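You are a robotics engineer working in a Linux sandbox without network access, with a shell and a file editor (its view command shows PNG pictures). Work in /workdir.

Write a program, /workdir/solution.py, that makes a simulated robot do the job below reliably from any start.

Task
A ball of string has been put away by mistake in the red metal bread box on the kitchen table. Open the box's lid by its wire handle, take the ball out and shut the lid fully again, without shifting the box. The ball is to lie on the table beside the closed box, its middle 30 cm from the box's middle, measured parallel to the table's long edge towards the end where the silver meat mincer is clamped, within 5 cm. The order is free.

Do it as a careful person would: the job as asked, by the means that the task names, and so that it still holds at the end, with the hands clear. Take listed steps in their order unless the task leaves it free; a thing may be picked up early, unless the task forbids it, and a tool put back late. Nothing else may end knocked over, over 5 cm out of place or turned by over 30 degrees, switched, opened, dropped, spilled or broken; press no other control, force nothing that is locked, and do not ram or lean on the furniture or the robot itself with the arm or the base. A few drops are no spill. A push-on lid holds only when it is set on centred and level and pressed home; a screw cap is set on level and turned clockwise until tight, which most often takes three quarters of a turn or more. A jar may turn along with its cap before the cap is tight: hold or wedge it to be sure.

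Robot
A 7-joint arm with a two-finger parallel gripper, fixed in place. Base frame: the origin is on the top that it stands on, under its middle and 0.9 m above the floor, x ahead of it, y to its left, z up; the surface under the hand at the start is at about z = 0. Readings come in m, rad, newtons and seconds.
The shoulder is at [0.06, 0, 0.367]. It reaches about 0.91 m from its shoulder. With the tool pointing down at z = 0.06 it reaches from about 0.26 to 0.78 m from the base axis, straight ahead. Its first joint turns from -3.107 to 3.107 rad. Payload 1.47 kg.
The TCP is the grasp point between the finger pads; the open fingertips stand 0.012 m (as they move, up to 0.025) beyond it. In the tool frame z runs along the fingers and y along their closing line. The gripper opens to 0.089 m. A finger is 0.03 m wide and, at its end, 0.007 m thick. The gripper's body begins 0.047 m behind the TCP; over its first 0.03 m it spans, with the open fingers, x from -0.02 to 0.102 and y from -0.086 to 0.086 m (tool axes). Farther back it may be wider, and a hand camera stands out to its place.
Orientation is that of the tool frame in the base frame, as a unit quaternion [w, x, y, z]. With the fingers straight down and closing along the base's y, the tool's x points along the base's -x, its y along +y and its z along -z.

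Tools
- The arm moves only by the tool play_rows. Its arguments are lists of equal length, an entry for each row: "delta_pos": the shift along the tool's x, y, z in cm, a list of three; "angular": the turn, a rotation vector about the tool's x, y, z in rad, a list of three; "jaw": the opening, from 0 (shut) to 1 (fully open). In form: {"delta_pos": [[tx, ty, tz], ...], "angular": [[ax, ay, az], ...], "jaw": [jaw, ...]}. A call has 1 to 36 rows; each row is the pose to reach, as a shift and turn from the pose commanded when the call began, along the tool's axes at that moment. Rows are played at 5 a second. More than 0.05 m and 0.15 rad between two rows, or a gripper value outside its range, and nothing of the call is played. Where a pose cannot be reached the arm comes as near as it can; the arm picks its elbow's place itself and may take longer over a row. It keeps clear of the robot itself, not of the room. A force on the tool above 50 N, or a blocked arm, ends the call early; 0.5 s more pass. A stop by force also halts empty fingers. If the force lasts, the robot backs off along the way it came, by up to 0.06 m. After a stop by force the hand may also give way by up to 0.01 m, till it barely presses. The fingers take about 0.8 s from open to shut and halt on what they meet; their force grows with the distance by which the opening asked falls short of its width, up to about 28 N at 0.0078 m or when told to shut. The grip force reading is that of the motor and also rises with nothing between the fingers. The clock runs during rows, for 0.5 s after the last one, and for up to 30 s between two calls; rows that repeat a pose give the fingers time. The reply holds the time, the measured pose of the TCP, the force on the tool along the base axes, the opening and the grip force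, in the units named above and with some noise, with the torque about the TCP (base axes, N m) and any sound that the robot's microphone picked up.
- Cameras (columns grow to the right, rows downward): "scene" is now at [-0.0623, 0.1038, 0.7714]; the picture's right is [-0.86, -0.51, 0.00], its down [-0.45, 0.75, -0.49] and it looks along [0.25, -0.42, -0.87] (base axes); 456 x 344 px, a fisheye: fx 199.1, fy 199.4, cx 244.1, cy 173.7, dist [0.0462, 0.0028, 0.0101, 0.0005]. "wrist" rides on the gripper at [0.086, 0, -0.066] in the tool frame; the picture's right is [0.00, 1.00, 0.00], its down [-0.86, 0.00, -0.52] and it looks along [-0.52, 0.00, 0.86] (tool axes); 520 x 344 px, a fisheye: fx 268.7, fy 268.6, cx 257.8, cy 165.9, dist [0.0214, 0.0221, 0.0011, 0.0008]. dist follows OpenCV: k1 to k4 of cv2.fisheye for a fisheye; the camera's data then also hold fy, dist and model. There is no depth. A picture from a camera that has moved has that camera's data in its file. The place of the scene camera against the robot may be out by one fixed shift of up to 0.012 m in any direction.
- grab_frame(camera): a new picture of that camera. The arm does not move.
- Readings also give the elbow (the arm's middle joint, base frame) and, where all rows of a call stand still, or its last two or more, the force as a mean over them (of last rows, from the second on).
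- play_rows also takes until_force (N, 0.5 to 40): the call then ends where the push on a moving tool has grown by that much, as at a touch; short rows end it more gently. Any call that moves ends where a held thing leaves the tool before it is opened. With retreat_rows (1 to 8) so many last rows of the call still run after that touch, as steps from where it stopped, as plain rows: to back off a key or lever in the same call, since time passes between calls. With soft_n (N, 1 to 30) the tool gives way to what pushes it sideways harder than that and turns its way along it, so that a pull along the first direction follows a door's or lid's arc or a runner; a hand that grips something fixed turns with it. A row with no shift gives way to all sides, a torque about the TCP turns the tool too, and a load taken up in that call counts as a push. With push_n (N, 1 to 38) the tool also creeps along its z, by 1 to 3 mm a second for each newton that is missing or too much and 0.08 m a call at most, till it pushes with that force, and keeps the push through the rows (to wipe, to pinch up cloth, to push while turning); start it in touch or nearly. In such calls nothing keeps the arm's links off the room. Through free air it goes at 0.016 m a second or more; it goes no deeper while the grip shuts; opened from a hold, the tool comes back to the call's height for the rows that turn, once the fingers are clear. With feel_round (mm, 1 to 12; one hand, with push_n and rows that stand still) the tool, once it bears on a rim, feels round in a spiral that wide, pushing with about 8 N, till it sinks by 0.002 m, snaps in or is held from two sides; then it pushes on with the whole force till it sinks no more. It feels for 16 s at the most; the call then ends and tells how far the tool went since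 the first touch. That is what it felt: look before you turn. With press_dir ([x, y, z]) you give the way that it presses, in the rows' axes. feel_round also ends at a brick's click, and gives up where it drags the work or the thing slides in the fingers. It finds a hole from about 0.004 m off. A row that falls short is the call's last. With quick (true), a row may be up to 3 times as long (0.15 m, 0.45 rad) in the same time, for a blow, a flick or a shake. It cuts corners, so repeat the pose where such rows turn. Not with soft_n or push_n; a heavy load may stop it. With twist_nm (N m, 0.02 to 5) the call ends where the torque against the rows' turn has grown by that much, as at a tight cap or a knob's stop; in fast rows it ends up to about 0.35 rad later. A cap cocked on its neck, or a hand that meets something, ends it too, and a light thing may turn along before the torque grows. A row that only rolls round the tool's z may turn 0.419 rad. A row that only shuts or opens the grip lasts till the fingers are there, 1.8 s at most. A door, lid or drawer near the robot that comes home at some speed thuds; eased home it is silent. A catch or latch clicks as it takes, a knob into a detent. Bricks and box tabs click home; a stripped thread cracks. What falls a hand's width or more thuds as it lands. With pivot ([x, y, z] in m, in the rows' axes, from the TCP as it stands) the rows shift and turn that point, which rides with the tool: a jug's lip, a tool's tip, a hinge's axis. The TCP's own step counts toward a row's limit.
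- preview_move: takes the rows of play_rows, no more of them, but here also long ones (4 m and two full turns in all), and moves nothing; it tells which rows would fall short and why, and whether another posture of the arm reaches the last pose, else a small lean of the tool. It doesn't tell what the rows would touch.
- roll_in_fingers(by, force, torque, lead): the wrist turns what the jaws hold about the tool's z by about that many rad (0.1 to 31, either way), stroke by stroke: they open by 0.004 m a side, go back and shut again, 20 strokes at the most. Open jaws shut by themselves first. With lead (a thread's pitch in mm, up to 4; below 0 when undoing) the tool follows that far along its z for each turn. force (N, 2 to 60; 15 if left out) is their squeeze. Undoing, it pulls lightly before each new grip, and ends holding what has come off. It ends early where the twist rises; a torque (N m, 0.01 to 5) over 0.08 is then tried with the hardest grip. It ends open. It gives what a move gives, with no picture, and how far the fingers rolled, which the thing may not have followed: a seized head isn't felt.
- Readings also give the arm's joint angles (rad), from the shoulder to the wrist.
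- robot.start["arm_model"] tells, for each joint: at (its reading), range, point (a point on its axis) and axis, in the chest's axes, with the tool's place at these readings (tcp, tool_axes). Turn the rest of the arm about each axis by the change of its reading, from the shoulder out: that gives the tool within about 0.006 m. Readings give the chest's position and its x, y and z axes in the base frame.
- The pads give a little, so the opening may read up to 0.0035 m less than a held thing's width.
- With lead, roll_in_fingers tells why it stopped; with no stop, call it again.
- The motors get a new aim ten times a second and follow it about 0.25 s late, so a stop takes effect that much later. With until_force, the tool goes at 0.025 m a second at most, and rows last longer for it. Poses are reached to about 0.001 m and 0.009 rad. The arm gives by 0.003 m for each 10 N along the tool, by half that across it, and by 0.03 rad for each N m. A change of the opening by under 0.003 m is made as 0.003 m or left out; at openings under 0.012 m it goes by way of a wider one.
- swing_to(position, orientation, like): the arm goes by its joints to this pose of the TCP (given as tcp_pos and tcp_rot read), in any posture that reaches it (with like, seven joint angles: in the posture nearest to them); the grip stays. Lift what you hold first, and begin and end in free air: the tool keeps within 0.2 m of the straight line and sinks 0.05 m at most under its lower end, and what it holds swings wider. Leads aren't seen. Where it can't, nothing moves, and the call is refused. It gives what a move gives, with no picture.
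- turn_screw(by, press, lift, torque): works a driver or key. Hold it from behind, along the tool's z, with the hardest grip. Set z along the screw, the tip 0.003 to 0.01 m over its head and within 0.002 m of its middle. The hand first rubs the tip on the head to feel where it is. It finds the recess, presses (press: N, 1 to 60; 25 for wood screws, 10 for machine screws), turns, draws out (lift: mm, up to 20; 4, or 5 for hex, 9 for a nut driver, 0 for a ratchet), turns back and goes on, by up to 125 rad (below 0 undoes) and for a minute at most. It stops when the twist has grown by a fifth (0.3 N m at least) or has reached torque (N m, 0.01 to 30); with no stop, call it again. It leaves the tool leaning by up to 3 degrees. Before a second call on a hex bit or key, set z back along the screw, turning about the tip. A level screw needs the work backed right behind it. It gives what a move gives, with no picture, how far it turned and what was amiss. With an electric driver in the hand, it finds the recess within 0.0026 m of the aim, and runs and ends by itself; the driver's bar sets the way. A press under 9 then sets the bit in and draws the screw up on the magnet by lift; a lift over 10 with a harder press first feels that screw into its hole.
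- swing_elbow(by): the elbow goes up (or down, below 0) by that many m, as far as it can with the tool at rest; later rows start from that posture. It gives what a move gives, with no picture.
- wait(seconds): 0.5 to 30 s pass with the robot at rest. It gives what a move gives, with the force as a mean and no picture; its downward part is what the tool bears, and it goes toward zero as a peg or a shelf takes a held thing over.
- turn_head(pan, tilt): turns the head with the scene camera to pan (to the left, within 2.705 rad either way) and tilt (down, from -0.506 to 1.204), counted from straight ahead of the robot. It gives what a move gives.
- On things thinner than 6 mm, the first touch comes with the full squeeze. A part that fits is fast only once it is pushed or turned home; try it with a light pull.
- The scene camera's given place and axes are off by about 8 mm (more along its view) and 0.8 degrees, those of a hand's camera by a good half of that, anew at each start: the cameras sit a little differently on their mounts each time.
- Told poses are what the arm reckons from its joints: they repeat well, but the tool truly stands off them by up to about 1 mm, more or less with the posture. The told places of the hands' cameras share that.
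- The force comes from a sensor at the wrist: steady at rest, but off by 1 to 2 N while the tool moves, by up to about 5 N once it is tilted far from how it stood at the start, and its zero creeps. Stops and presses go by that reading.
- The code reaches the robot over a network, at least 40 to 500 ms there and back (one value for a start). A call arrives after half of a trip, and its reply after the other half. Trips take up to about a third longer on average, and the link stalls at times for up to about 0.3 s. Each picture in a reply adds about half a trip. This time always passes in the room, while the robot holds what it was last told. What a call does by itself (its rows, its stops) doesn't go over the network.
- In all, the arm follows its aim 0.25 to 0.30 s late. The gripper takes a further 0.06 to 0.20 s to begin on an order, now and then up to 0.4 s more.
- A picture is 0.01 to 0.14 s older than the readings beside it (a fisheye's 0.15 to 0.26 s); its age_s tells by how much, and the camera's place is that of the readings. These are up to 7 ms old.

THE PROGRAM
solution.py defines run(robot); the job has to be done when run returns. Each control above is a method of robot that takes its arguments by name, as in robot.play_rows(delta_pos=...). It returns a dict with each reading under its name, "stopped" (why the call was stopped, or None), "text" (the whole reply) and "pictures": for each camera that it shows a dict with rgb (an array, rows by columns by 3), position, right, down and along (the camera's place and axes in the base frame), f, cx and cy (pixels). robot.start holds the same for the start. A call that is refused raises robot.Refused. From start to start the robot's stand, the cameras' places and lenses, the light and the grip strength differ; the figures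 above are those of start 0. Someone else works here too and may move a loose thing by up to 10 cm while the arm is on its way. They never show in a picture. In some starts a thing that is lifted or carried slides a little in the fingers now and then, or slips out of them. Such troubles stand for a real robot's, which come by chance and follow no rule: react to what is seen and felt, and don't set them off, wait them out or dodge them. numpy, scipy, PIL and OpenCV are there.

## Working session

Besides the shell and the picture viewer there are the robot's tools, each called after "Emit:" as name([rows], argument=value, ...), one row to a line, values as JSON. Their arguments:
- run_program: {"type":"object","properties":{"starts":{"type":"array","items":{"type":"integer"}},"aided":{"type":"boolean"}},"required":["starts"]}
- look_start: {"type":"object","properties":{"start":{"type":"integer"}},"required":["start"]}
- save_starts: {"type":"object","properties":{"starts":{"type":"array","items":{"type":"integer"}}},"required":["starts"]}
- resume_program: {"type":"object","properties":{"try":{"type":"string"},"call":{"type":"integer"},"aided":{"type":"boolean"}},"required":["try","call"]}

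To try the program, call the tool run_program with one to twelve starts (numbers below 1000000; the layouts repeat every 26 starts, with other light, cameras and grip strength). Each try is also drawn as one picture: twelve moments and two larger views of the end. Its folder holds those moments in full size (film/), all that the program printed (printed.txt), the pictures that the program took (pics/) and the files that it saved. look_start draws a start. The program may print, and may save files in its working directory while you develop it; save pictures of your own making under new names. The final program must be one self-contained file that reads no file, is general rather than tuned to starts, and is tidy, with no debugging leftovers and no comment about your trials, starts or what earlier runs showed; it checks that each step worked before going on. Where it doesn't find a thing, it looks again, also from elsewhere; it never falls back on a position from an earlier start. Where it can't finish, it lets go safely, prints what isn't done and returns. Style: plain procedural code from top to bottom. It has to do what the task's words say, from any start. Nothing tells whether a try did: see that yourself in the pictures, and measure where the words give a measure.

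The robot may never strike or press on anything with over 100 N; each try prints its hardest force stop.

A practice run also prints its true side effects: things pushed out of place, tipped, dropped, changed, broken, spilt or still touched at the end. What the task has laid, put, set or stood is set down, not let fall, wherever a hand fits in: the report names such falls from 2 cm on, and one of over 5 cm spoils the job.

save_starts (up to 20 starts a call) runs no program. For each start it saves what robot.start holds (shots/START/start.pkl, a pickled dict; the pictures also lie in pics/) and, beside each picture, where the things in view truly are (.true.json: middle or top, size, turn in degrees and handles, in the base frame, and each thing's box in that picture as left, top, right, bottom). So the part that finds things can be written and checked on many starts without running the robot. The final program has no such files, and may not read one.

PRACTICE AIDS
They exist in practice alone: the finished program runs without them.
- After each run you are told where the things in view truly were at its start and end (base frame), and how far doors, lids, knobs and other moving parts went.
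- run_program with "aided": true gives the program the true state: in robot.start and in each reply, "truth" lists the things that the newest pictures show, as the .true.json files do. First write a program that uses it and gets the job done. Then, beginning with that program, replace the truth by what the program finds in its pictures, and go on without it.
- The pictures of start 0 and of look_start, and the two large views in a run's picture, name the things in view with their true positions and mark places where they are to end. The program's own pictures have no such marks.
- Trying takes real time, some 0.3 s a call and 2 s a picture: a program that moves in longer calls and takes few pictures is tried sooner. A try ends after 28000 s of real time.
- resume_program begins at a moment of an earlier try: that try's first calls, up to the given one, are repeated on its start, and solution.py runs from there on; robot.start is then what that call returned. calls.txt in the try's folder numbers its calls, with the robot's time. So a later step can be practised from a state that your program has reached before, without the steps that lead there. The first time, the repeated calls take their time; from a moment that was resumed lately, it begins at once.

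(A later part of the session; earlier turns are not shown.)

View /tmp/a.png

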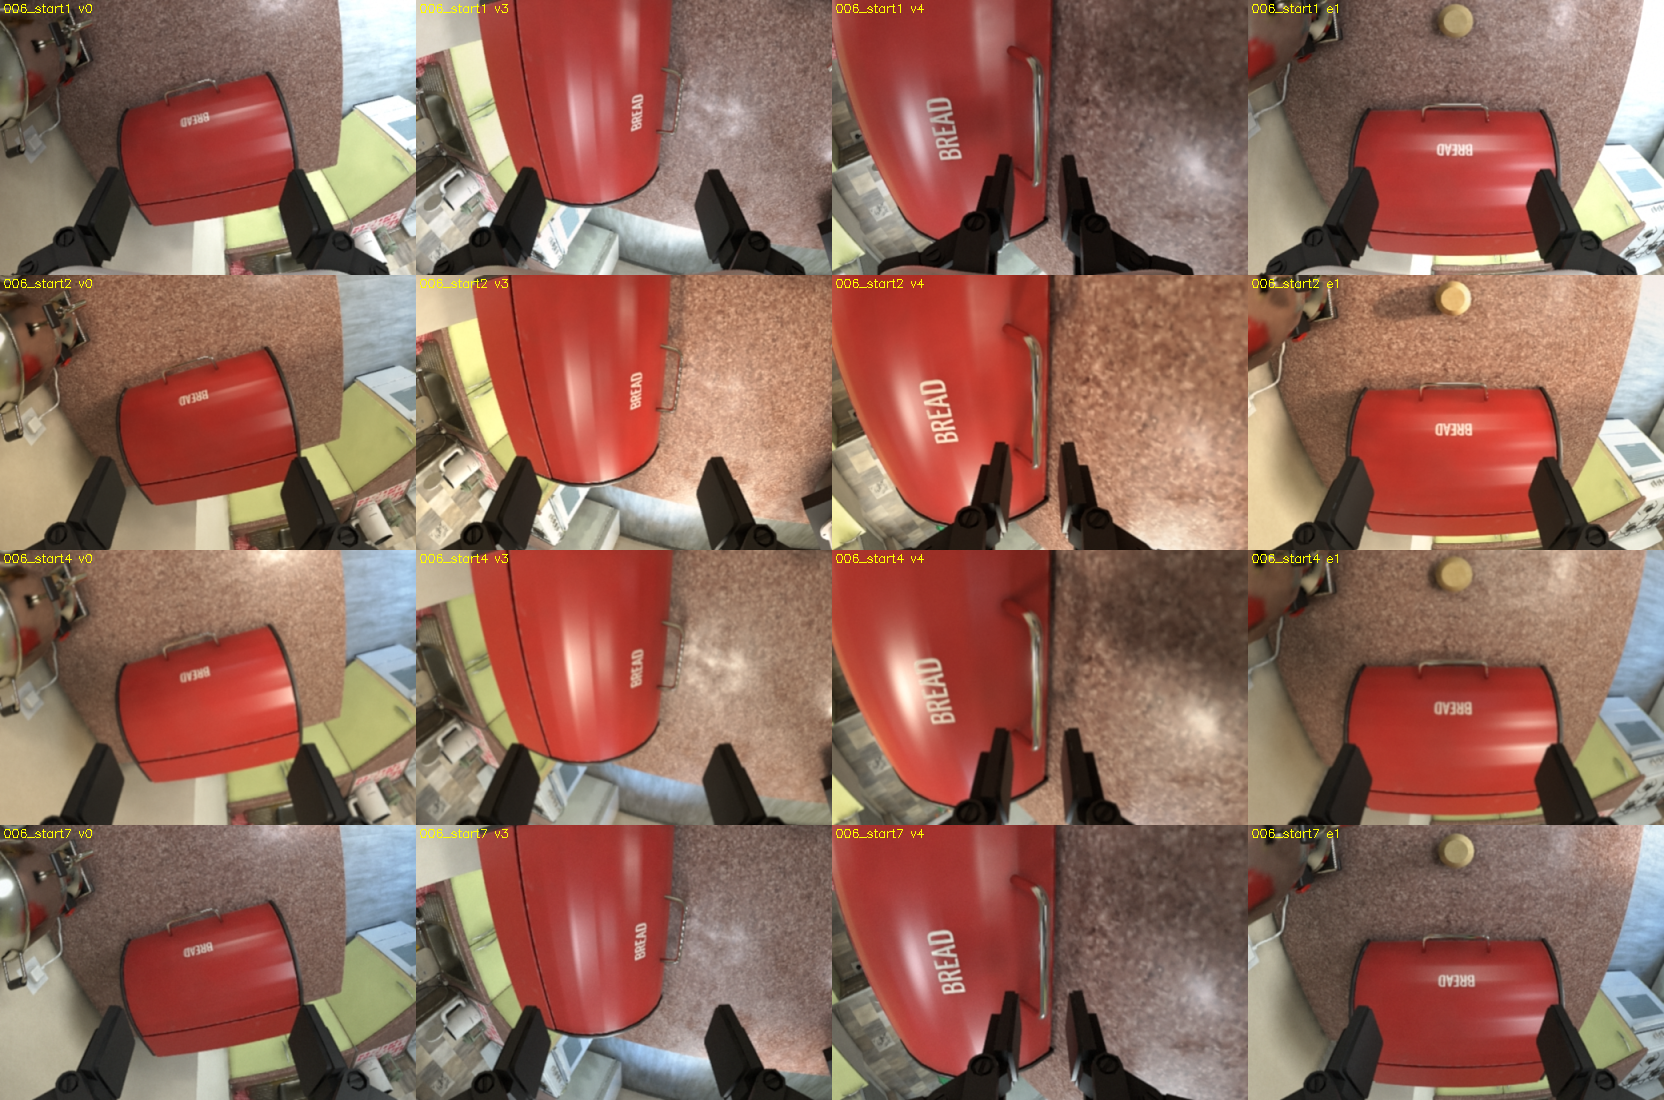

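View /tmp/b.png

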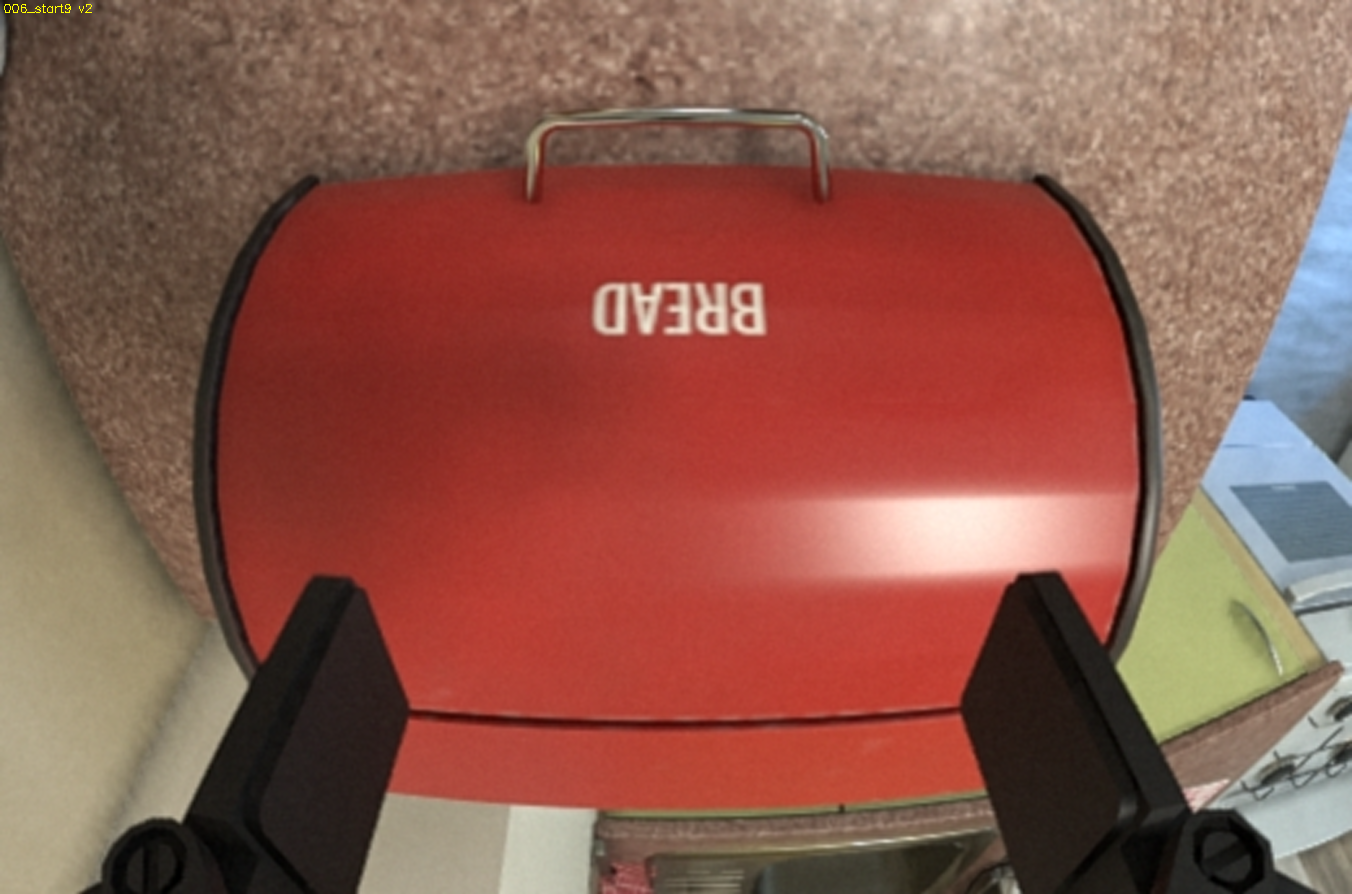

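```bash
cd /workdir; cat > dev/see0.py <<'EOF'
import pickle,glob,cv2,numpy as np
from scipy.ndimage import map_coordinates
from scipy.optimize import least_squares
from scipy.spatial.transform import Rotation as Rot
UP=np.array([0,0,1.])
def pose_of(r):
    w, x, y, z = r["tcp_rot"]
    return np.array(r["tcp_pos"], float), Rot.from_quat([x, y, z, w]).as_matrix()
def view_of(r,cam='wrist'):
    v=dict(r['pictures'][cam]); v['tool']=pose_of(r); v['gap']=r['gripper_width']; v['rgb']=v['rgb'].astype(np.float32); return v
def camera(v,off):
    A=np.column_stack([v['right'],v['down'],v['along']])
    return np.array(v['position'])+A@off[:3], A@Rot.from_rotvec(off[3:]).as_matrix()
def project(v,off,pts):
    c,A=camera(v,off); q=(pts-c)@A
    r=np.hypot(q[...,0],q[...,1])+1e-12; t=np.arctan2(r,q[...,2])
    k=v['dist']; d=t*(1+k[0]*t**2+k[1]*t**4+k[2]*t**6+k[3]*t**8)
    return np.stack([v['cx']+v['f']*d*q[...,0]/r, v['cy']+v['fy']*d*q[...,1]/r],-1)
def in_sight(v,pts):
    p,R=v['tool']; c=(np.array(v['position'])-p)@R; d=(pts-p)@R-c
    ok=np.ones(pts.shape[:-1],bool)
    for x in (0.018,0,-0.018):
        s=(x-c[0])/np.minimum(d[...,0],-1e-9); y=c[1]+s*d[...,1]; z=c[2]+s*d[...,2]
        ok&=~((s<1)&(((z<0.034)&(np.abs(y)>v['gap']/2-0.005))|(z<-0.03)))
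    return ok
def place(box,uvz):
    c,s=np.cos(box[2]),np.sin(box[2])
    return np.asarray(uvz)@np.array([[c,s,0],[s,-c,0],[0,0,1]])+[box[0],box[1],box[3]]
def local(box,p):
    c,s=np.cos(box[2]),np.sin(box[2])
    return (np.asarray(p)-[box[0],box[1],box[3]])@np.array([[c,s,0],[s,-c,0],[0,0,1]])
SH=dict(RL=.174,VH=.18,FU=.174,FZ=.005,SU=0.,SZ=.183,BU=-.087,BZ=.185,PU=.174,PV=.178,PZ=.01)
def model(S,eye,opened):
    # points, tangents, inward steps, kind
    P=[];T=[];I=[];K=[]
    def add(p,t,i,k):
        p=np.array(p);P.append(p);T.append(np.broadcast_to(t,p.shape));I.append(np.broadcast_to(i,p.shape));K.append(np.full(len(p),k))
    vs=np.linspace(-.16,.16,33); bar=lambda u,z,vs=vs:np.column_stack([np.full(len(vs),u),vs,np.full(len(vs),z)])
    if opened:
        add(bar(S['PU'],S['PZ']),[0,1,0],[-1,0,0],1)
        us=np.linspace(.03,.16,20)
        for s in(-1,1): add(np.column_stack([us,0*us+s*S['PV'],0*us+S['PZ']]),[1,0,0],[0,-s,0],0)
    else:
        th=np.radians(np.linspace(12,84,25))
        for s in(-1,1): add(np.column_stack([S['RL']*np.cos(th),0*th+s*S['VH'],.01+S['RL']*np.sin(th)]),np.column_stack([-np.sin(th),0*th,np.cos(th)]),[0,-s,0],0)
        d=np.hypot(eye[0],eye[2]-.01); t=np.arctan2(eye[2]-.01,eye[0])-np.arccos(min(1,S['RL']/d))
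        vv=vs[np.abs(np.abs(vs)-.06)>.012]
        if t>0: add(bar(S['RL']*np.cos(t),.01+S['RL']*np.sin(t),vv),[0,1,0],[-np.cos(t),0,-np.sin(t)],1)
        else: add(bar(S['FU'],S['FZ'],vv),[0,1,0],[-1,0,1],1)
        add(bar(S['SU'],S['SZ']),[0,1,0],[1,0,0],2)
        add(bar(S['BU'],S['BZ']),[0,1,0],[1,0,-1],1)
    return np.vstack(P),np.vstack(T),np.vstack(I),np.concatenate(K)
def match(v,box,off,S,W,opened=False):
    eye=local(box,v['position']); P,T,I,K=model(S,eye,opened)
    x=project(v,off,place(box,P)); t=project(v,off,place(box,P+1e-3*T))-x; t/=np.linalg.norm(t,axis=1)[:,None]
    n=np.column_stack([t[:,1],-t[:,0]]); n*=-np.sign(np.sum(n*(project(v,off,place(box,P+1e-3*I))-x),1))[:,None]
    h,w=v['rgb'].shape[:2]
    ok=in_sight(v,place(box,P))&(x.min(1)>6)&(x[:,0]<w-7)&(x[:,1]<h-7)
    if not opened and eye[2]<.25: ok&=P[:,0]>.04
    s=np.arange(-W-3,W+3.01,.5)
    g=x[:,None,None]+s[None,:,None,None]*n[:,None,None]+np.arange(-2,3)[None,None,:,None]*t[:,None,None]
    r,gr=[map_coordinates(v['rgb'][...,c],[g[...,1],g[...,0]],order=1,mode='nearest').mean(2) for c in(0,1)]
    f=np.where((K==1)[:,None],r-gr,r)
    step=f[:,4:-8]+f[:,3:-9]-f[:,8:-4]-f[:,9:-3]
    dip=f[:,:-12]+f[:,12:]-2*f[:,6:-6]
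    sc=np.where((K==2)[:,None],dip,step)/2
    sc=sc*np.clip((r[:,:-12]/(gr[:,:-12]+1)-1)/1.0,0.1,1)*0+sc*(r[:,:-12]>1.25*gr[:,:-12])
    k=1+np.argmax(sc[:,1:-1],1); i=np.arange(len(k)); a,b,c=sc[i,k-1],sc[i,k],sc[i,k+1]
    d=s[6:-6][k]+.5*np.clip((a-c)/(2*np.minimum(a+c-2*b,-1e-6)),-1,1)
    good=ok&(b>10)
    return dict(v=v,idx=np.where(good)[0],x=(x+d[:,None]*n)[good],n=n[good],eye=eye,opened=opened,tot=ok.sum(),K=K[good])
def resid(m,box,off,S):
    P=model(S,m['eye'],m['opened'])[0][m['idx']]
    return np.sum((project(m['v'],off,place(box,P))-m['x'])*m['n'],1)
def truth_box(r):
    lid=[t for t in r['truth'] if t['name']=='bread bin lid'][0]
    return np.r_[lid['pivot'][:2],np.radians(135),0]
if __name__=='__main__':
    np.set_printoptions(precision=2,suppress=True,linewidth=200)
    runs=sorted(glob.glob('/workdir/runs/006_*'))
    D=[]
    for rn in runs:
        L=dict(pickle.load(open(rn+'/log.pkl','rb')))
        D.append(dict(box=truth_box(L['start']),views=[(t,view_of(L[t]),t[0]=='b') for t in('v0','v1','v2','v3','v4','e1','b1','b8')]))
    S=dict(SH);keys=[k for k in S if k not in('PZ',)];offs=np.zeros((len(D),6))
    for W in(12,7,4,3):
        Ms=[[match(v,d['box'],o,S,W,op) for t,v,op in d['views']] for d,o in zip(D,offs)]
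        def F(z):
            s=dict(S);s.update(zip(keys,z[:len(keys)]));oo=z[len(keys):].reshape(-1,6)
            return np.concatenate([resid(m,d['box'],o,s) for d,o,ms in zip(D,oo,Ms) for m in ms]+[(oo/([.005]*3+[.01]*3)).ravel()*.3,(z[:len(keys)]-[SH[k] for k in keys])/.02])
        z=least_squares(F,np.r_[[S[k] for k in keys],offs.ravel()],loss='cauchy',f_scale=W/6,x_scale=.001,max_nfev=15).x
        S.update(zip(keys,z[:len(keys)]));offs=z[len(keys):].reshape(-1,6)
        print(W,{k:round(float(x),4) for k,x in S.items()},np.median(np.abs(F(z))))
    print(offs*1e3)
    for j,(t,_,_) in enumerate(D[0]['views']):
        e=[(resid(ms[j],d['box'],o,S),ms[j]['K']) for d,o,ms in zip(D,offs,Ms)]
        r=np.concatenate([a for a,b in e]);K=np.concatenate([b for a,b in e])
        print(t,len(r)/sum(ms[j]['tot'] for ms in Ms),[(k,round(np.median(r[K==k]),2),round(np.median(np.abs(r[K==k])),2)) for k in range(3) if (K==k).any()])
    ims=[]
    for m in Ms[3]:
        im=np.ascontiguousarray(m['v']['rgb'][...,::-1].astype(np.uint8)); r=resid(m,D[3]['box'],offs[3],S)
        for x,e in zip(m['x'],r): cv2.circle(im,tuple(np.round(x).astype(int)),1,(0,255,0) if abs(e)<1 else (255,255,0),-1)
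        ims.append(im)
    cv2.imwrite('/tmp/a.png',np.vstack([np.hstack(ims[:4]),np.hstack(ims[4:])]))
    pickle.dump((S,dict(zip(runs,offs))),open('/workdir/dev/shape.pkl','wb'))
EOF
time python3 dev/see0.py
```

```text
Traceback (most recent call last):
  File "/workdir/dev/see0.py", line 84, in <module>
    D.append(dict(box=truth_box(L['start']),views=[(t,view_of(L[t]),t[0]=='b') for t in('v0','v1','v2','v3','v4','e1','b1','b8')]))
                                                      ~~~~~~~^^^^^^
  File "/workdir/dev/see0.py", line 10, in view_of
    v=dict(r['pictures'][cam]); v['tool']=pose_of(r); v['gap']=r['gripper_width']; v['rgb']=v['rgb'].astype(np.float32); return v
                                          ~~~~~~~^^^
  File "/workdir/dev/see0.py", line 7, in pose_of
    w, x, y, z = r["tcp_rot"]
                 ~^^^^^^^^^^^
KeyError: 'tcp_rot'

real	0m0.607s
user	0m0.585s
sys	0m0.100s
```

View /tmp/a.png

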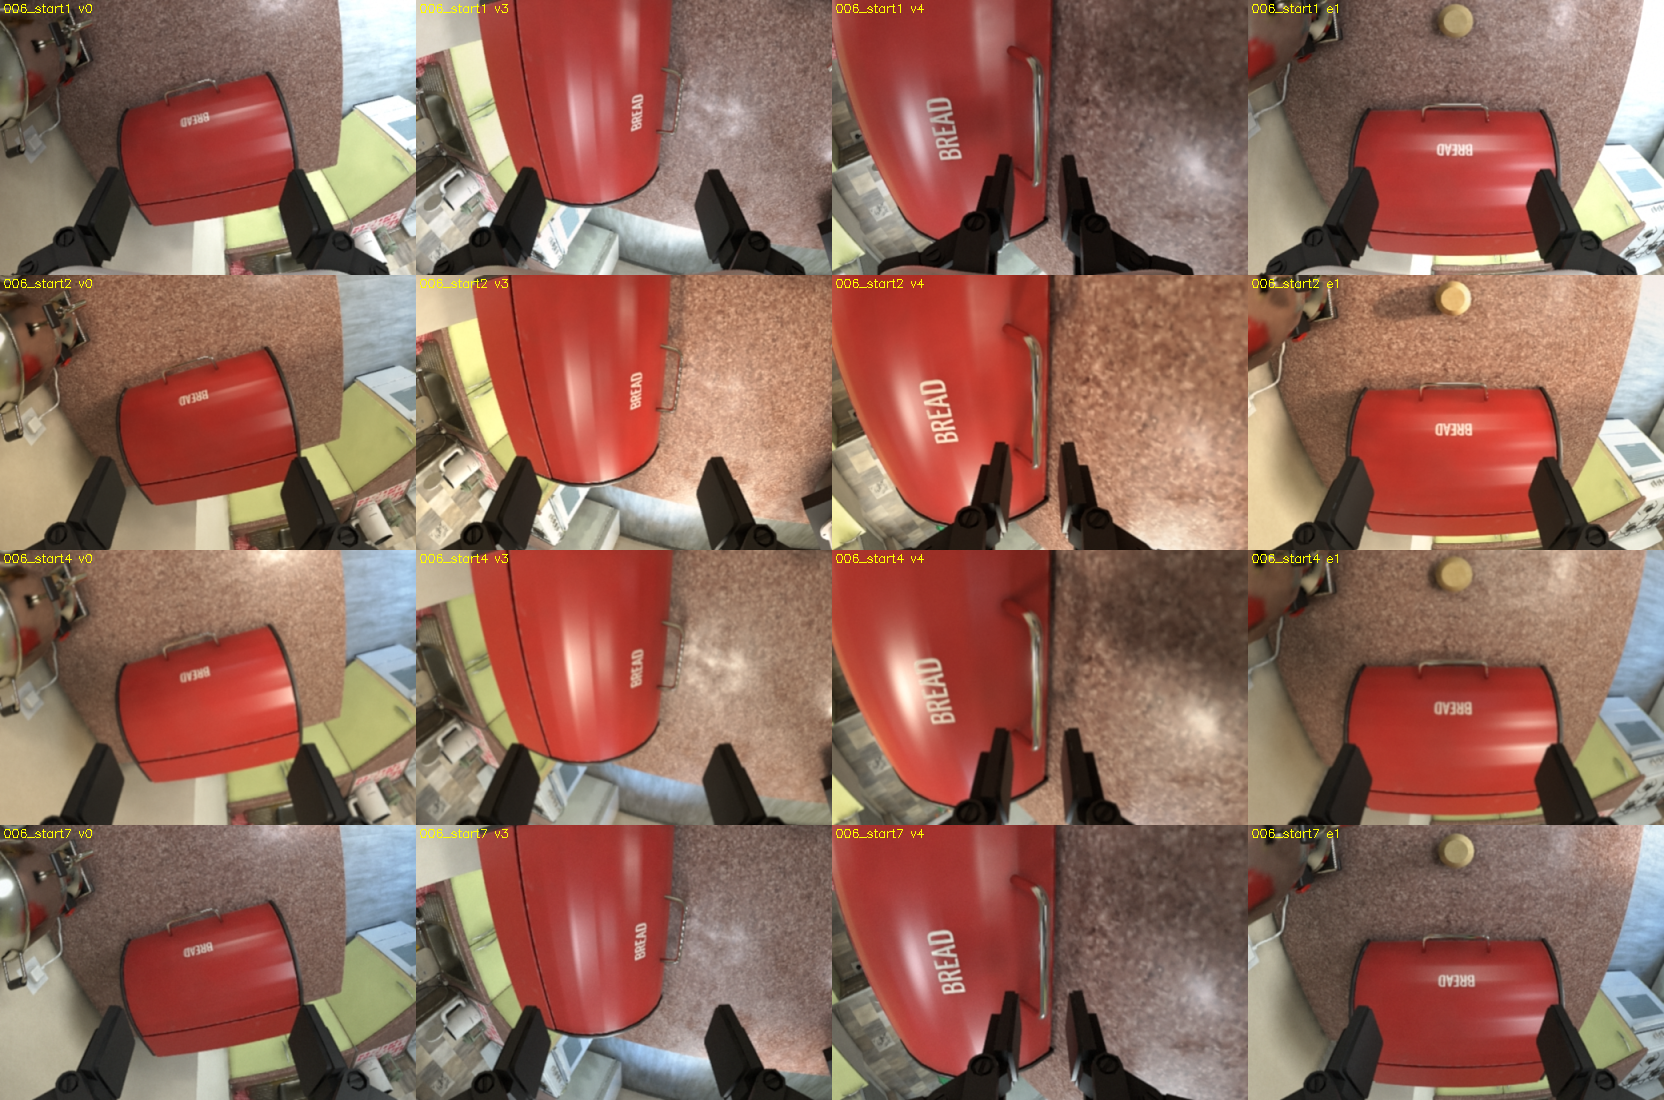

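```bash
cd /workdir; ls dev runs; python3 -c "
import pickle
L=dict(pickle.load(open('runs/006_start1/log.pkl','rb')))
r=L['v0']
for k,v in r.items():
    if k=='pictures': print({c:{a:(b if a!='rgb' else b.shape) for a,b in p.items()} for c,p in v.items()})
    elif k!='truth': print(k,repr(v)[:300])
"; grep view0 runs/006_start1/trace.txt
```

```text
dev:
aided.py
kin.py
logm.py
mont.py
plan.py
see0.py

runs:
002_start1
004_start0
005_start0
005_start10
005_start8
006_start1
006_start2
006_start3
006_start4
006_start5
006_start6
006_start7
006_start9
stopped None
text 'taken'
taken ''
{'wrist': {'position': array([ 0.2181, -0.3891,  0.4962]), 'right': array([0.8729, 0.488 , 0.0025]), 'down': array([ 0.4164, -0.7475,  0.5176]), 'along': array([ 0.2544, -0.4507, -0.8556]), 'f': 268.7, 'cx': 257.8, 'cy': 165.9, 'fy': 268.6, 'dist': array([0.0214, 0.0221, 0.0011, 0.0008]), 'model': 'fisheye', 'age_s': 0.227, 'rgb': (344, 520, 3)}}
view0 t 3.4 p [ 0.2603 -0.4654  0.4297] err mm [ 0.3 -0.4 -0.3] rot [ 0.0024 -0.0037 -0.0023] F [0.2, 0.0, -0.1] M [0.0, 0.03, 0.01] w 0.0888 0.0 None q [-1.372, 0.099, 0.22, 1.63, -0.019, 1.415, 3.054] []
```

```bash
cd /workdir; python3 - <<'EOF'
s=open('dev/see0.py').read()
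s=s.replace("""def view_of(r,cam='wrist'):
    v=dict(r['pictures'][cam]); v['tool']=pose_of(r); v['gap']=r['gripper_width']; v['rgb']=v['rgb'].astype(np.float32); return v""",
"""def view_of(L,t):
    v=dict(L[t]['pictures']['wrist']); s=L['start']['pictures']['wrist']; p,R=pose_of(L['start'])
    ax=lambda v:np.column_stack([v['right'],v['down'],v['along']])
    Q=ax(v)@ax(s).T
    v['tool']=(v['position']+Q@(p-s['position']),Q@R)
    v['gap']={'v4':.0267,'v5':.0267,'v7':.0267,'c1':.0267,'v6':.008,'c2':.008,'b5':.056,'b6':.056}.get(t,.0888); v['rgb']=v['rgb'].astype(np.float32); return v""")
s=s.replace("view_of(L[t])","view_of(L,t)")
open('dev/see0.py','w').write(s)
EOF
time python3 dev/see0.py
```

```text
12 {'RL': 0.1696, 'VH': 0.1785, 'FU': 0.1693, 'FZ': 0.006, 'SU': -0.0022, 'SZ': 0.181, 'BU': -0.0848, 'BZ': 0.1842, 'PU': 0.1691, 'PV': 0.1783, 'PZ': 0.01} 0.3147888019925555
7 {'RL': 0.1695, 'VH': 0.1783, 'FU': 0.1692, 'FZ': 0.006, 'SU': -0.0021, 'SZ': 0.1807, 'BU': -0.085, 'BZ': 0.1836, 'PU': 0.1688, 'PV': 0.1781, 'PZ': 0.01} 0.29144997851569
4 {'RL': 0.1694, 'VH': 0.178, 'FU': 0.1692, 'FZ': 0.0062, 'SU': -0.0021, 'SZ': 0.1804, 'BU': -0.0851, 'BZ': 0.1831, 'PU': 0.1685, 'PV': 0.1778, 'PZ': 0.01} 0.2695836809544012
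3 {'RL': 0.1694, 'VH': 0.1779, 'FU': 0.1692, 'FZ': 0.0063, 'SU': -0.0022, 'SZ': 0.1803, 'BU': -0.0851, 'BZ': 0.183, 'PU': 0.1684, 'PV': 0.1777, 'PZ': 0.01} 0.26100998427033556
[[-0.94  3.38  0.32  1.29  2.28 -7.66]
 [ 0.43 -5.31  6.   -6.77  3.46  2.71]
 [-2.17 -0.02  8.39  4.07  1.08 -5.38]
 [ 1.51 -9.05 14.09 -0.3  -0.36 -1.11]
 [-3.28 -1.15 -3.71  5.55 -2.18  6.41]
 [ 4.   -0.13 10.11  2.09 -0.27 -4.81]
 [-2.75 -0.99  4.48 12.44 -7.23  5.19]
 [-3.01  2.   17.3  -2.    0.38  2.17]]
v0 1.0 [(0, np.float64(0.14), np.float64(0.27)), (1, np.float64(0.04), np.float64(0.17)), (2, np.float64(0.06), np.float64(0.16))]
v1 1.0 [(0, np.float64(-0.02), np.float64(0.29)), (1, np.float64(-0.06), np.float64(0.23)), (2, np.float64(-0.15), np.float64(0.27))]
v2 1.0 [(0, np.float64(-0.05), np.float64(0.3)), (1, np.float64(0.01), np.float64(0.24)), (2, np.float64(-0.09), np.float64(0.24))]
v3 1.0 [(0, np.float64(0.41), np.float64(0.47)), (1, np.float64(0.04), np.float64(0.35)), (2, np.float64(0.03), np.float64(0.19))]
v4 1.0 [(0, np.float64(-0.05), np.float64(0.44)), (1, np.float64(-0.05), np.float64(0.17))]
e1 1.0 [(0, np.float64(-0.32), np.float64(0.33)), (1, np.float64(0.1), np.float64(0.24)), (2, np.float64(0.06), np.float64(0.26))]
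b1 1.0 [(0, np.float64(-0.03), np.float64(0.29)), (1, np.float64(0.08), np.float64(0.26))]
b8 1.0 [(0, np.float64(0.04), np.float64(0.41)), (1, np.float64(-0.18), np.float64(0.48))]
real	0m22.490s
user	0m24.718s
sys	0m0.411s
```

```bash
cd /workdir; cat > dev/t1.py <<'EOF'
from see0 import *
np.set_printoptions(precision=2,suppress=True,linewidth=200)
S,offs=pickle.load(open('/workdir/dev/shape.pkl','rb'))
for tags in (('v0',),('v0','v1'),('v0','v1','v3'),('v0','v2','v3','v4'),('v0','v1','v3','v4'),('v0','v1','v2','v3','v4','f')):
  print(tags);E=[]
  for rn in sorted(glob.glob('/workdir/runs/006_*')):
    L=dict(pickle.load(open(rn+'/log.pkl','rb')));tb=truth_box(L['start'])
    V=[view_of(L,t) for t in tags if t!='f'];f0=(V[0]['f'],V[0]['fy'])
    z=np.r_[tb+[.008,-.005,.02,0],np.zeros(7)]
    for W in(14,7,4):
        Ms=[match(v,z[:4],z[4:10],S,W) for v in V]
        def F(z):
            for v in V: v['f'],v['fy']=np.array(f0)*(1+z[10])
            return np.concatenate([resid(m,z[:4],z[4:10],S) for m in Ms]+[z[3:]/np.array([.001,.005,.005,.008,.008,.008,.008,.01 if 'f' in tags else 1e-5])])
        z=least_squares(F,z,loss='soft_l1',f_scale=W/8,x_scale=.001).x
    E.append(np.r_[z[:4]-tb,z[4:10]-offs[rn],z[10]]*1e3)
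  E=np.array(E);print(' mean',E.mean(0));print(' sd  ',E.std(0))
print(E)
EOF
cd dev; time python3 t1.py
```

```text
('v0',)
 mean [ 0.96 -0.65 -1.73  0.04  0.78  0.82  0.4  -0.07  0.4   0.32  0.  ]
 sd   [3.86 3.6  7.59 0.04 2.41 3.55 1.92 2.58 3.98 4.62 0.  ]
('v0', 'v1')
 mean [ 0.72  2.94  2.27  0.05  1.95 -2.03 -1.02 -0.34  0.54 -1.54 -0.  ]
 sd   [2.17 5.66 4.57 0.04 4.46 4.15 2.35 2.96 2.88 3.58 0.  ]
('v0', 'v1', 'v3')
 mean [  1.58  -0.14  14.35  -0.05  -2.76  -0.96   0.56  -3.48   6.1  -11.5    0.  ]
 sd   [ 3.04  0.94 21.2   0.23  3.65  2.41  0.83  5.81  9.54 16.98  0.  ]
('v0', 'v2', 'v3', 'v4')
 mean [ -8.13   0.18 -11.69  28.71  -1.59  12.42 -26.74   2.07  -8.62   8.7    0.  ]
 sd   [ 2.57  0.76 10.05 10.36  2.39  5.59  9.48  4.74  6.13  7.07  0.  ]
('v0', 'v1', 'v3', 'v4')
 mean [ -5.45   0.22   3.66  24.77  -3.23   7.94 -23.46  -3.34  -2.48  -5.34   0.  ]
 sd   [ 5.04  0.75 18.5  13.43  2.3   6.66 12.89  5.38  7.96 13.62  0.  ]
('v0', 'v1', 'v2', 'v3', 'v4', 'f')
 mean [ -5.85   0.21  -4.99  22.6   -0.71  10.54 -19.89   4.07  -7.22   1.82  -2.67]
 sd   [ 3.88  0.94 12.02 13.16  2.61  8.16 11.79  6.53  7.55  8.29  2.77]
[[  2.45  -1.38  17.93  -1.03  -1.39  -5.25   2.41  -9.92   2.4  -14.73  -1.96]
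 [ -7.19   1.26  -2.94  31.68  -1.58  17.1  -26.7    9.8   -6.58  -1.67  -6.22]
 [ -8.71   0.2  -28.08  24.97   5.63   8.21 -24.83  -0.28 -24.03  16.62  -1.14]
 [ -7.43   0.23  -5.45  32.51  -3.46  18.21 -27.17  10.44  -3.74   1.69  -6.06]
 [ -9.04  -0.92 -10.98  30.97  -1.03  14.73 -27.46   4.75 -12.47   6.29  -2.17]
 [ -1.26   0.63   1.93   1.3    0.38   0.18  -1.63   0.66  -1.11  -1.05   0.92]
 [ -8.21   0.06  -7.81  30.4   -2.46  15.54 -25.8    8.01  -6.65   5.91  -5.61]
 [ -7.41   1.6   -4.55  30.04  -1.78  15.63 -27.93   9.13  -5.61   1.46   0.91]]
real	0m8.575s
user	0m8.498s
sys	0m0.116s
```

View /tmp/a.png

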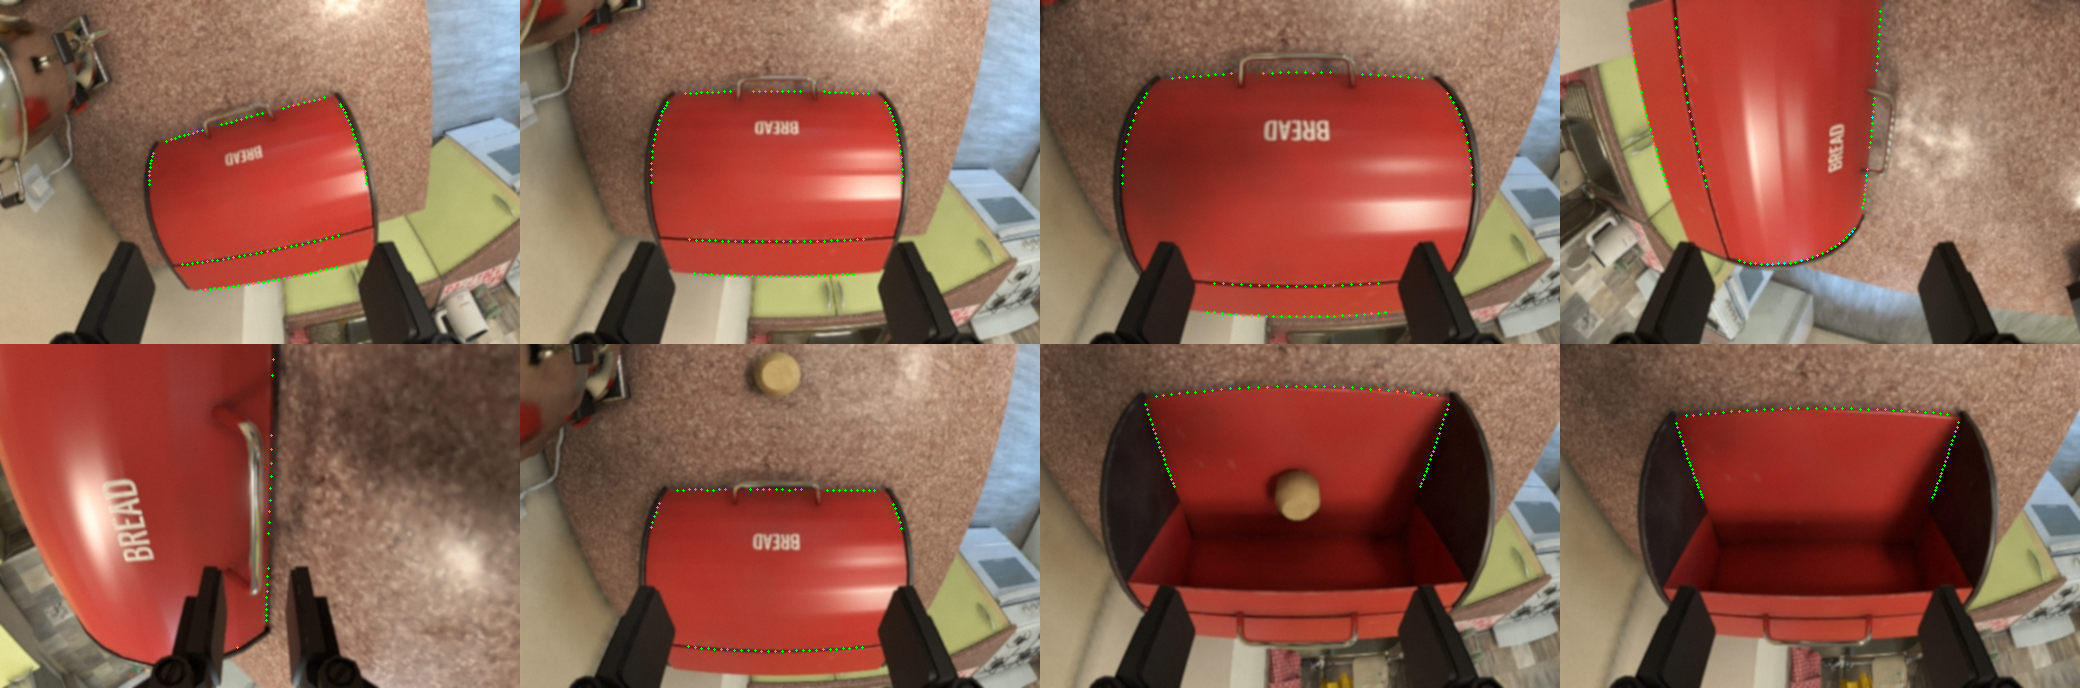

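```bash
cd /workdir; sed -i 's/(z<0.034)/(z<0.033-0.14*v["gap"])/' dev/see0.py; cat > dev/t1.py <<'EOF'
from see0 import *
np.set_printoptions(precision=2,suppress=True,linewidth=200)
S,offs=pickle.load(open('/workdir/dev/shape.pkl','rb'))
SIG=np.array([1,1,1,.001,.005,.005,.008,.008,.008,.008])
def fit(V,z,Ws):
    for W in Ws:
        Ms=[match(v,z[:4],z[4:10],S,W) for v in V]
        F=lambda z:np.concatenate([resid(m,z[:4],z[4:10],S) for m in Ms])
        for it in range(4):
            r=F(z);J=np.column_stack([(F(z+1e-5*e)-r)/1e-5 for e in np.eye(10)])
            w=1/(1+(r/(W/4))**2)/(W/3)**2; pw=1/SIG**2; pw[:3]=1
            z=z-np.linalg.solve(J.T@(w[:,None]*J)+np.diag(pw),J.T@(w*r)+pw*np.r_[0,0,0,z[3:]])
    return z,np.mean(np.abs(r)<1),np.sqrt(np.diag(np.linalg.inv(J.T@(w[:,None]*J)+np.diag(pw))))
for tags in (('v0','v1'),('v0','v1','v3'),('v0','v2','v3'),('v0','v2','v3','v4'),('v0','v1','v3','v4'),('v0','v1','v2','v3','v4')):
  print(tags);E=[]
  for rn in sorted(glob.glob('/workdir/runs/006_*')):
    L=dict(pickle.load(open(rn+'/log.pkl','rb')));tb=truth_box(L['start'])
    z=np.r_[tb+[.008,-.005,.02,0],np.zeros(6)];V=[]
    for t in tags:
        V.append(view_of(L,t)); z,q,sd=fit(V,z,(5,3,3) if t=='v4' else (14,10,6,3,3))
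    E.append(np.r_[z[:4]-tb,z[4:10]-offs[rn],q/10]*1e3)
  E=np.array(E);print(' mean',E.mean(0));print(' sd  ',E.std(0));print(' pred',sd*1e3)
print(E)
EOF
cd dev; time python3 t1.py
```

```text
('v0', 'v1')
 mean [ 0.79  2.7   1.99  0.15  1.72 -1.83 -1.02 -0.43  0.79 -1.24 99.9 ]
 sd   [2.22 5.24 4.16 0.1  3.59 4.09 2.27 3.14 2.83 3.09 0.17]
 pred [1.41 1.16 7.96 0.99 2.35 1.8  1.17 2.77 4.45 6.67]
('v0', 'v1', 'v3')
 mean [ 0.75 -0.43  7.37  0.04 -1.64 -1.    0.11 -2.98  2.95 -5.4  97.98]
 sd   [1.59 0.73 8.5  0.17 1.63 2.64 0.63 5.19 4.3  6.16 5.02]
 pred [0.66 0.37 5.59 0.96 1.25 0.94 0.98 1.94 2.95 4.49]
('v0', 'v2', 'v3')
 mean [-0.28 -0.7   1.33  0.22 -0.49 -1.06 -0.1  -2.83  0.15 -1.15 98.81]
 sd   [1.04 0.9  7.44 0.19 1.71 2.61 0.68 4.78 4.84 5.31 3.03]
 pred [0.49 0.35 3.98 0.99 0.91 0.76 0.96 1.39 2.13 3.35]
('v0', 'v2', 'v3', 'v4')
 mean [-0.33 -0.68  1.13  0.29 -0.31 -1.05 -0.19 -2.8  -0.32 -0.81 98.88]
 sd   [0.98 0.95 7.12 0.61 1.41 2.71 0.62 4.87 4.05 4.99 2.75]
 pred [0.46 0.33 3.93 0.72 0.74 0.66 0.68 1.36 1.64 3.32]
('v0', 'v1', 'v3', 'v4')
 mean [ 0.45 -0.42  5.52  0.31 -0.86 -0.78 -0.26 -2.47  1.06 -3.96 97.89]
 sd   [1.56 0.74 8.05 0.34 1.38 2.61 0.77 5.2  3.61 5.73 5.27]
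 pred [0.57 0.36 5.22 0.78 0.93 0.86 0.75 1.85 2.1  4.26]
('v0', 'v1', 'v2', 'v3', 'v4')
 mean [-0.1  -0.68  2.22  0.17 -0.34 -0.79  0.01 -2.08 -0.23 -1.59 97.74]
 sd   [1.   0.93 6.47 0.55 1.29 2.46 0.64 4.17 3.8  4.76 5.67]
 pred [0.43 0.32 3.83 0.68 0.72 0.63 0.64 1.25 1.61 3.21]
[[  1.11  -1.86  10.5   -0.13  -1.6   -5.37   0.66 -10.52   1.53  -7.61  82.74]
 [  1.07   0.15   8.48  -0.14  -1.07   1.21   0.67   1.41   3.63  -7.44  99.79]
 [ -1.55  -1.18 -12.51  -0.88   2.29  -4.32  -0.61  -6.74  -7.8    8.7   99.79]
 [  0.98  -0.96   3.92   0.24  -2.02   1.75   0.53   1.18   4.23  -2.66  99.79]
 [ -0.77  -1.91   0.21  -0.02   0.13  -0.73   0.59  -3.17  -3.91  -0.71 100.  ]
 [ -1.27   0.61   0.91   1.01   0.66   0.05  -1.06   0.68  -1.76  -0.16 100.  ]
 [ -0.27  -0.75   3.17   0.65  -0.75   0.17  -0.2   -1.03   0.41  -0.83 100.  ]
 [ -0.08   0.46   3.06   0.61  -0.4    0.89  -0.5    1.59   1.8   -2.02  99.79]]
real	0m19.286s
user	0m18.517s
sys	0m0.306s
```

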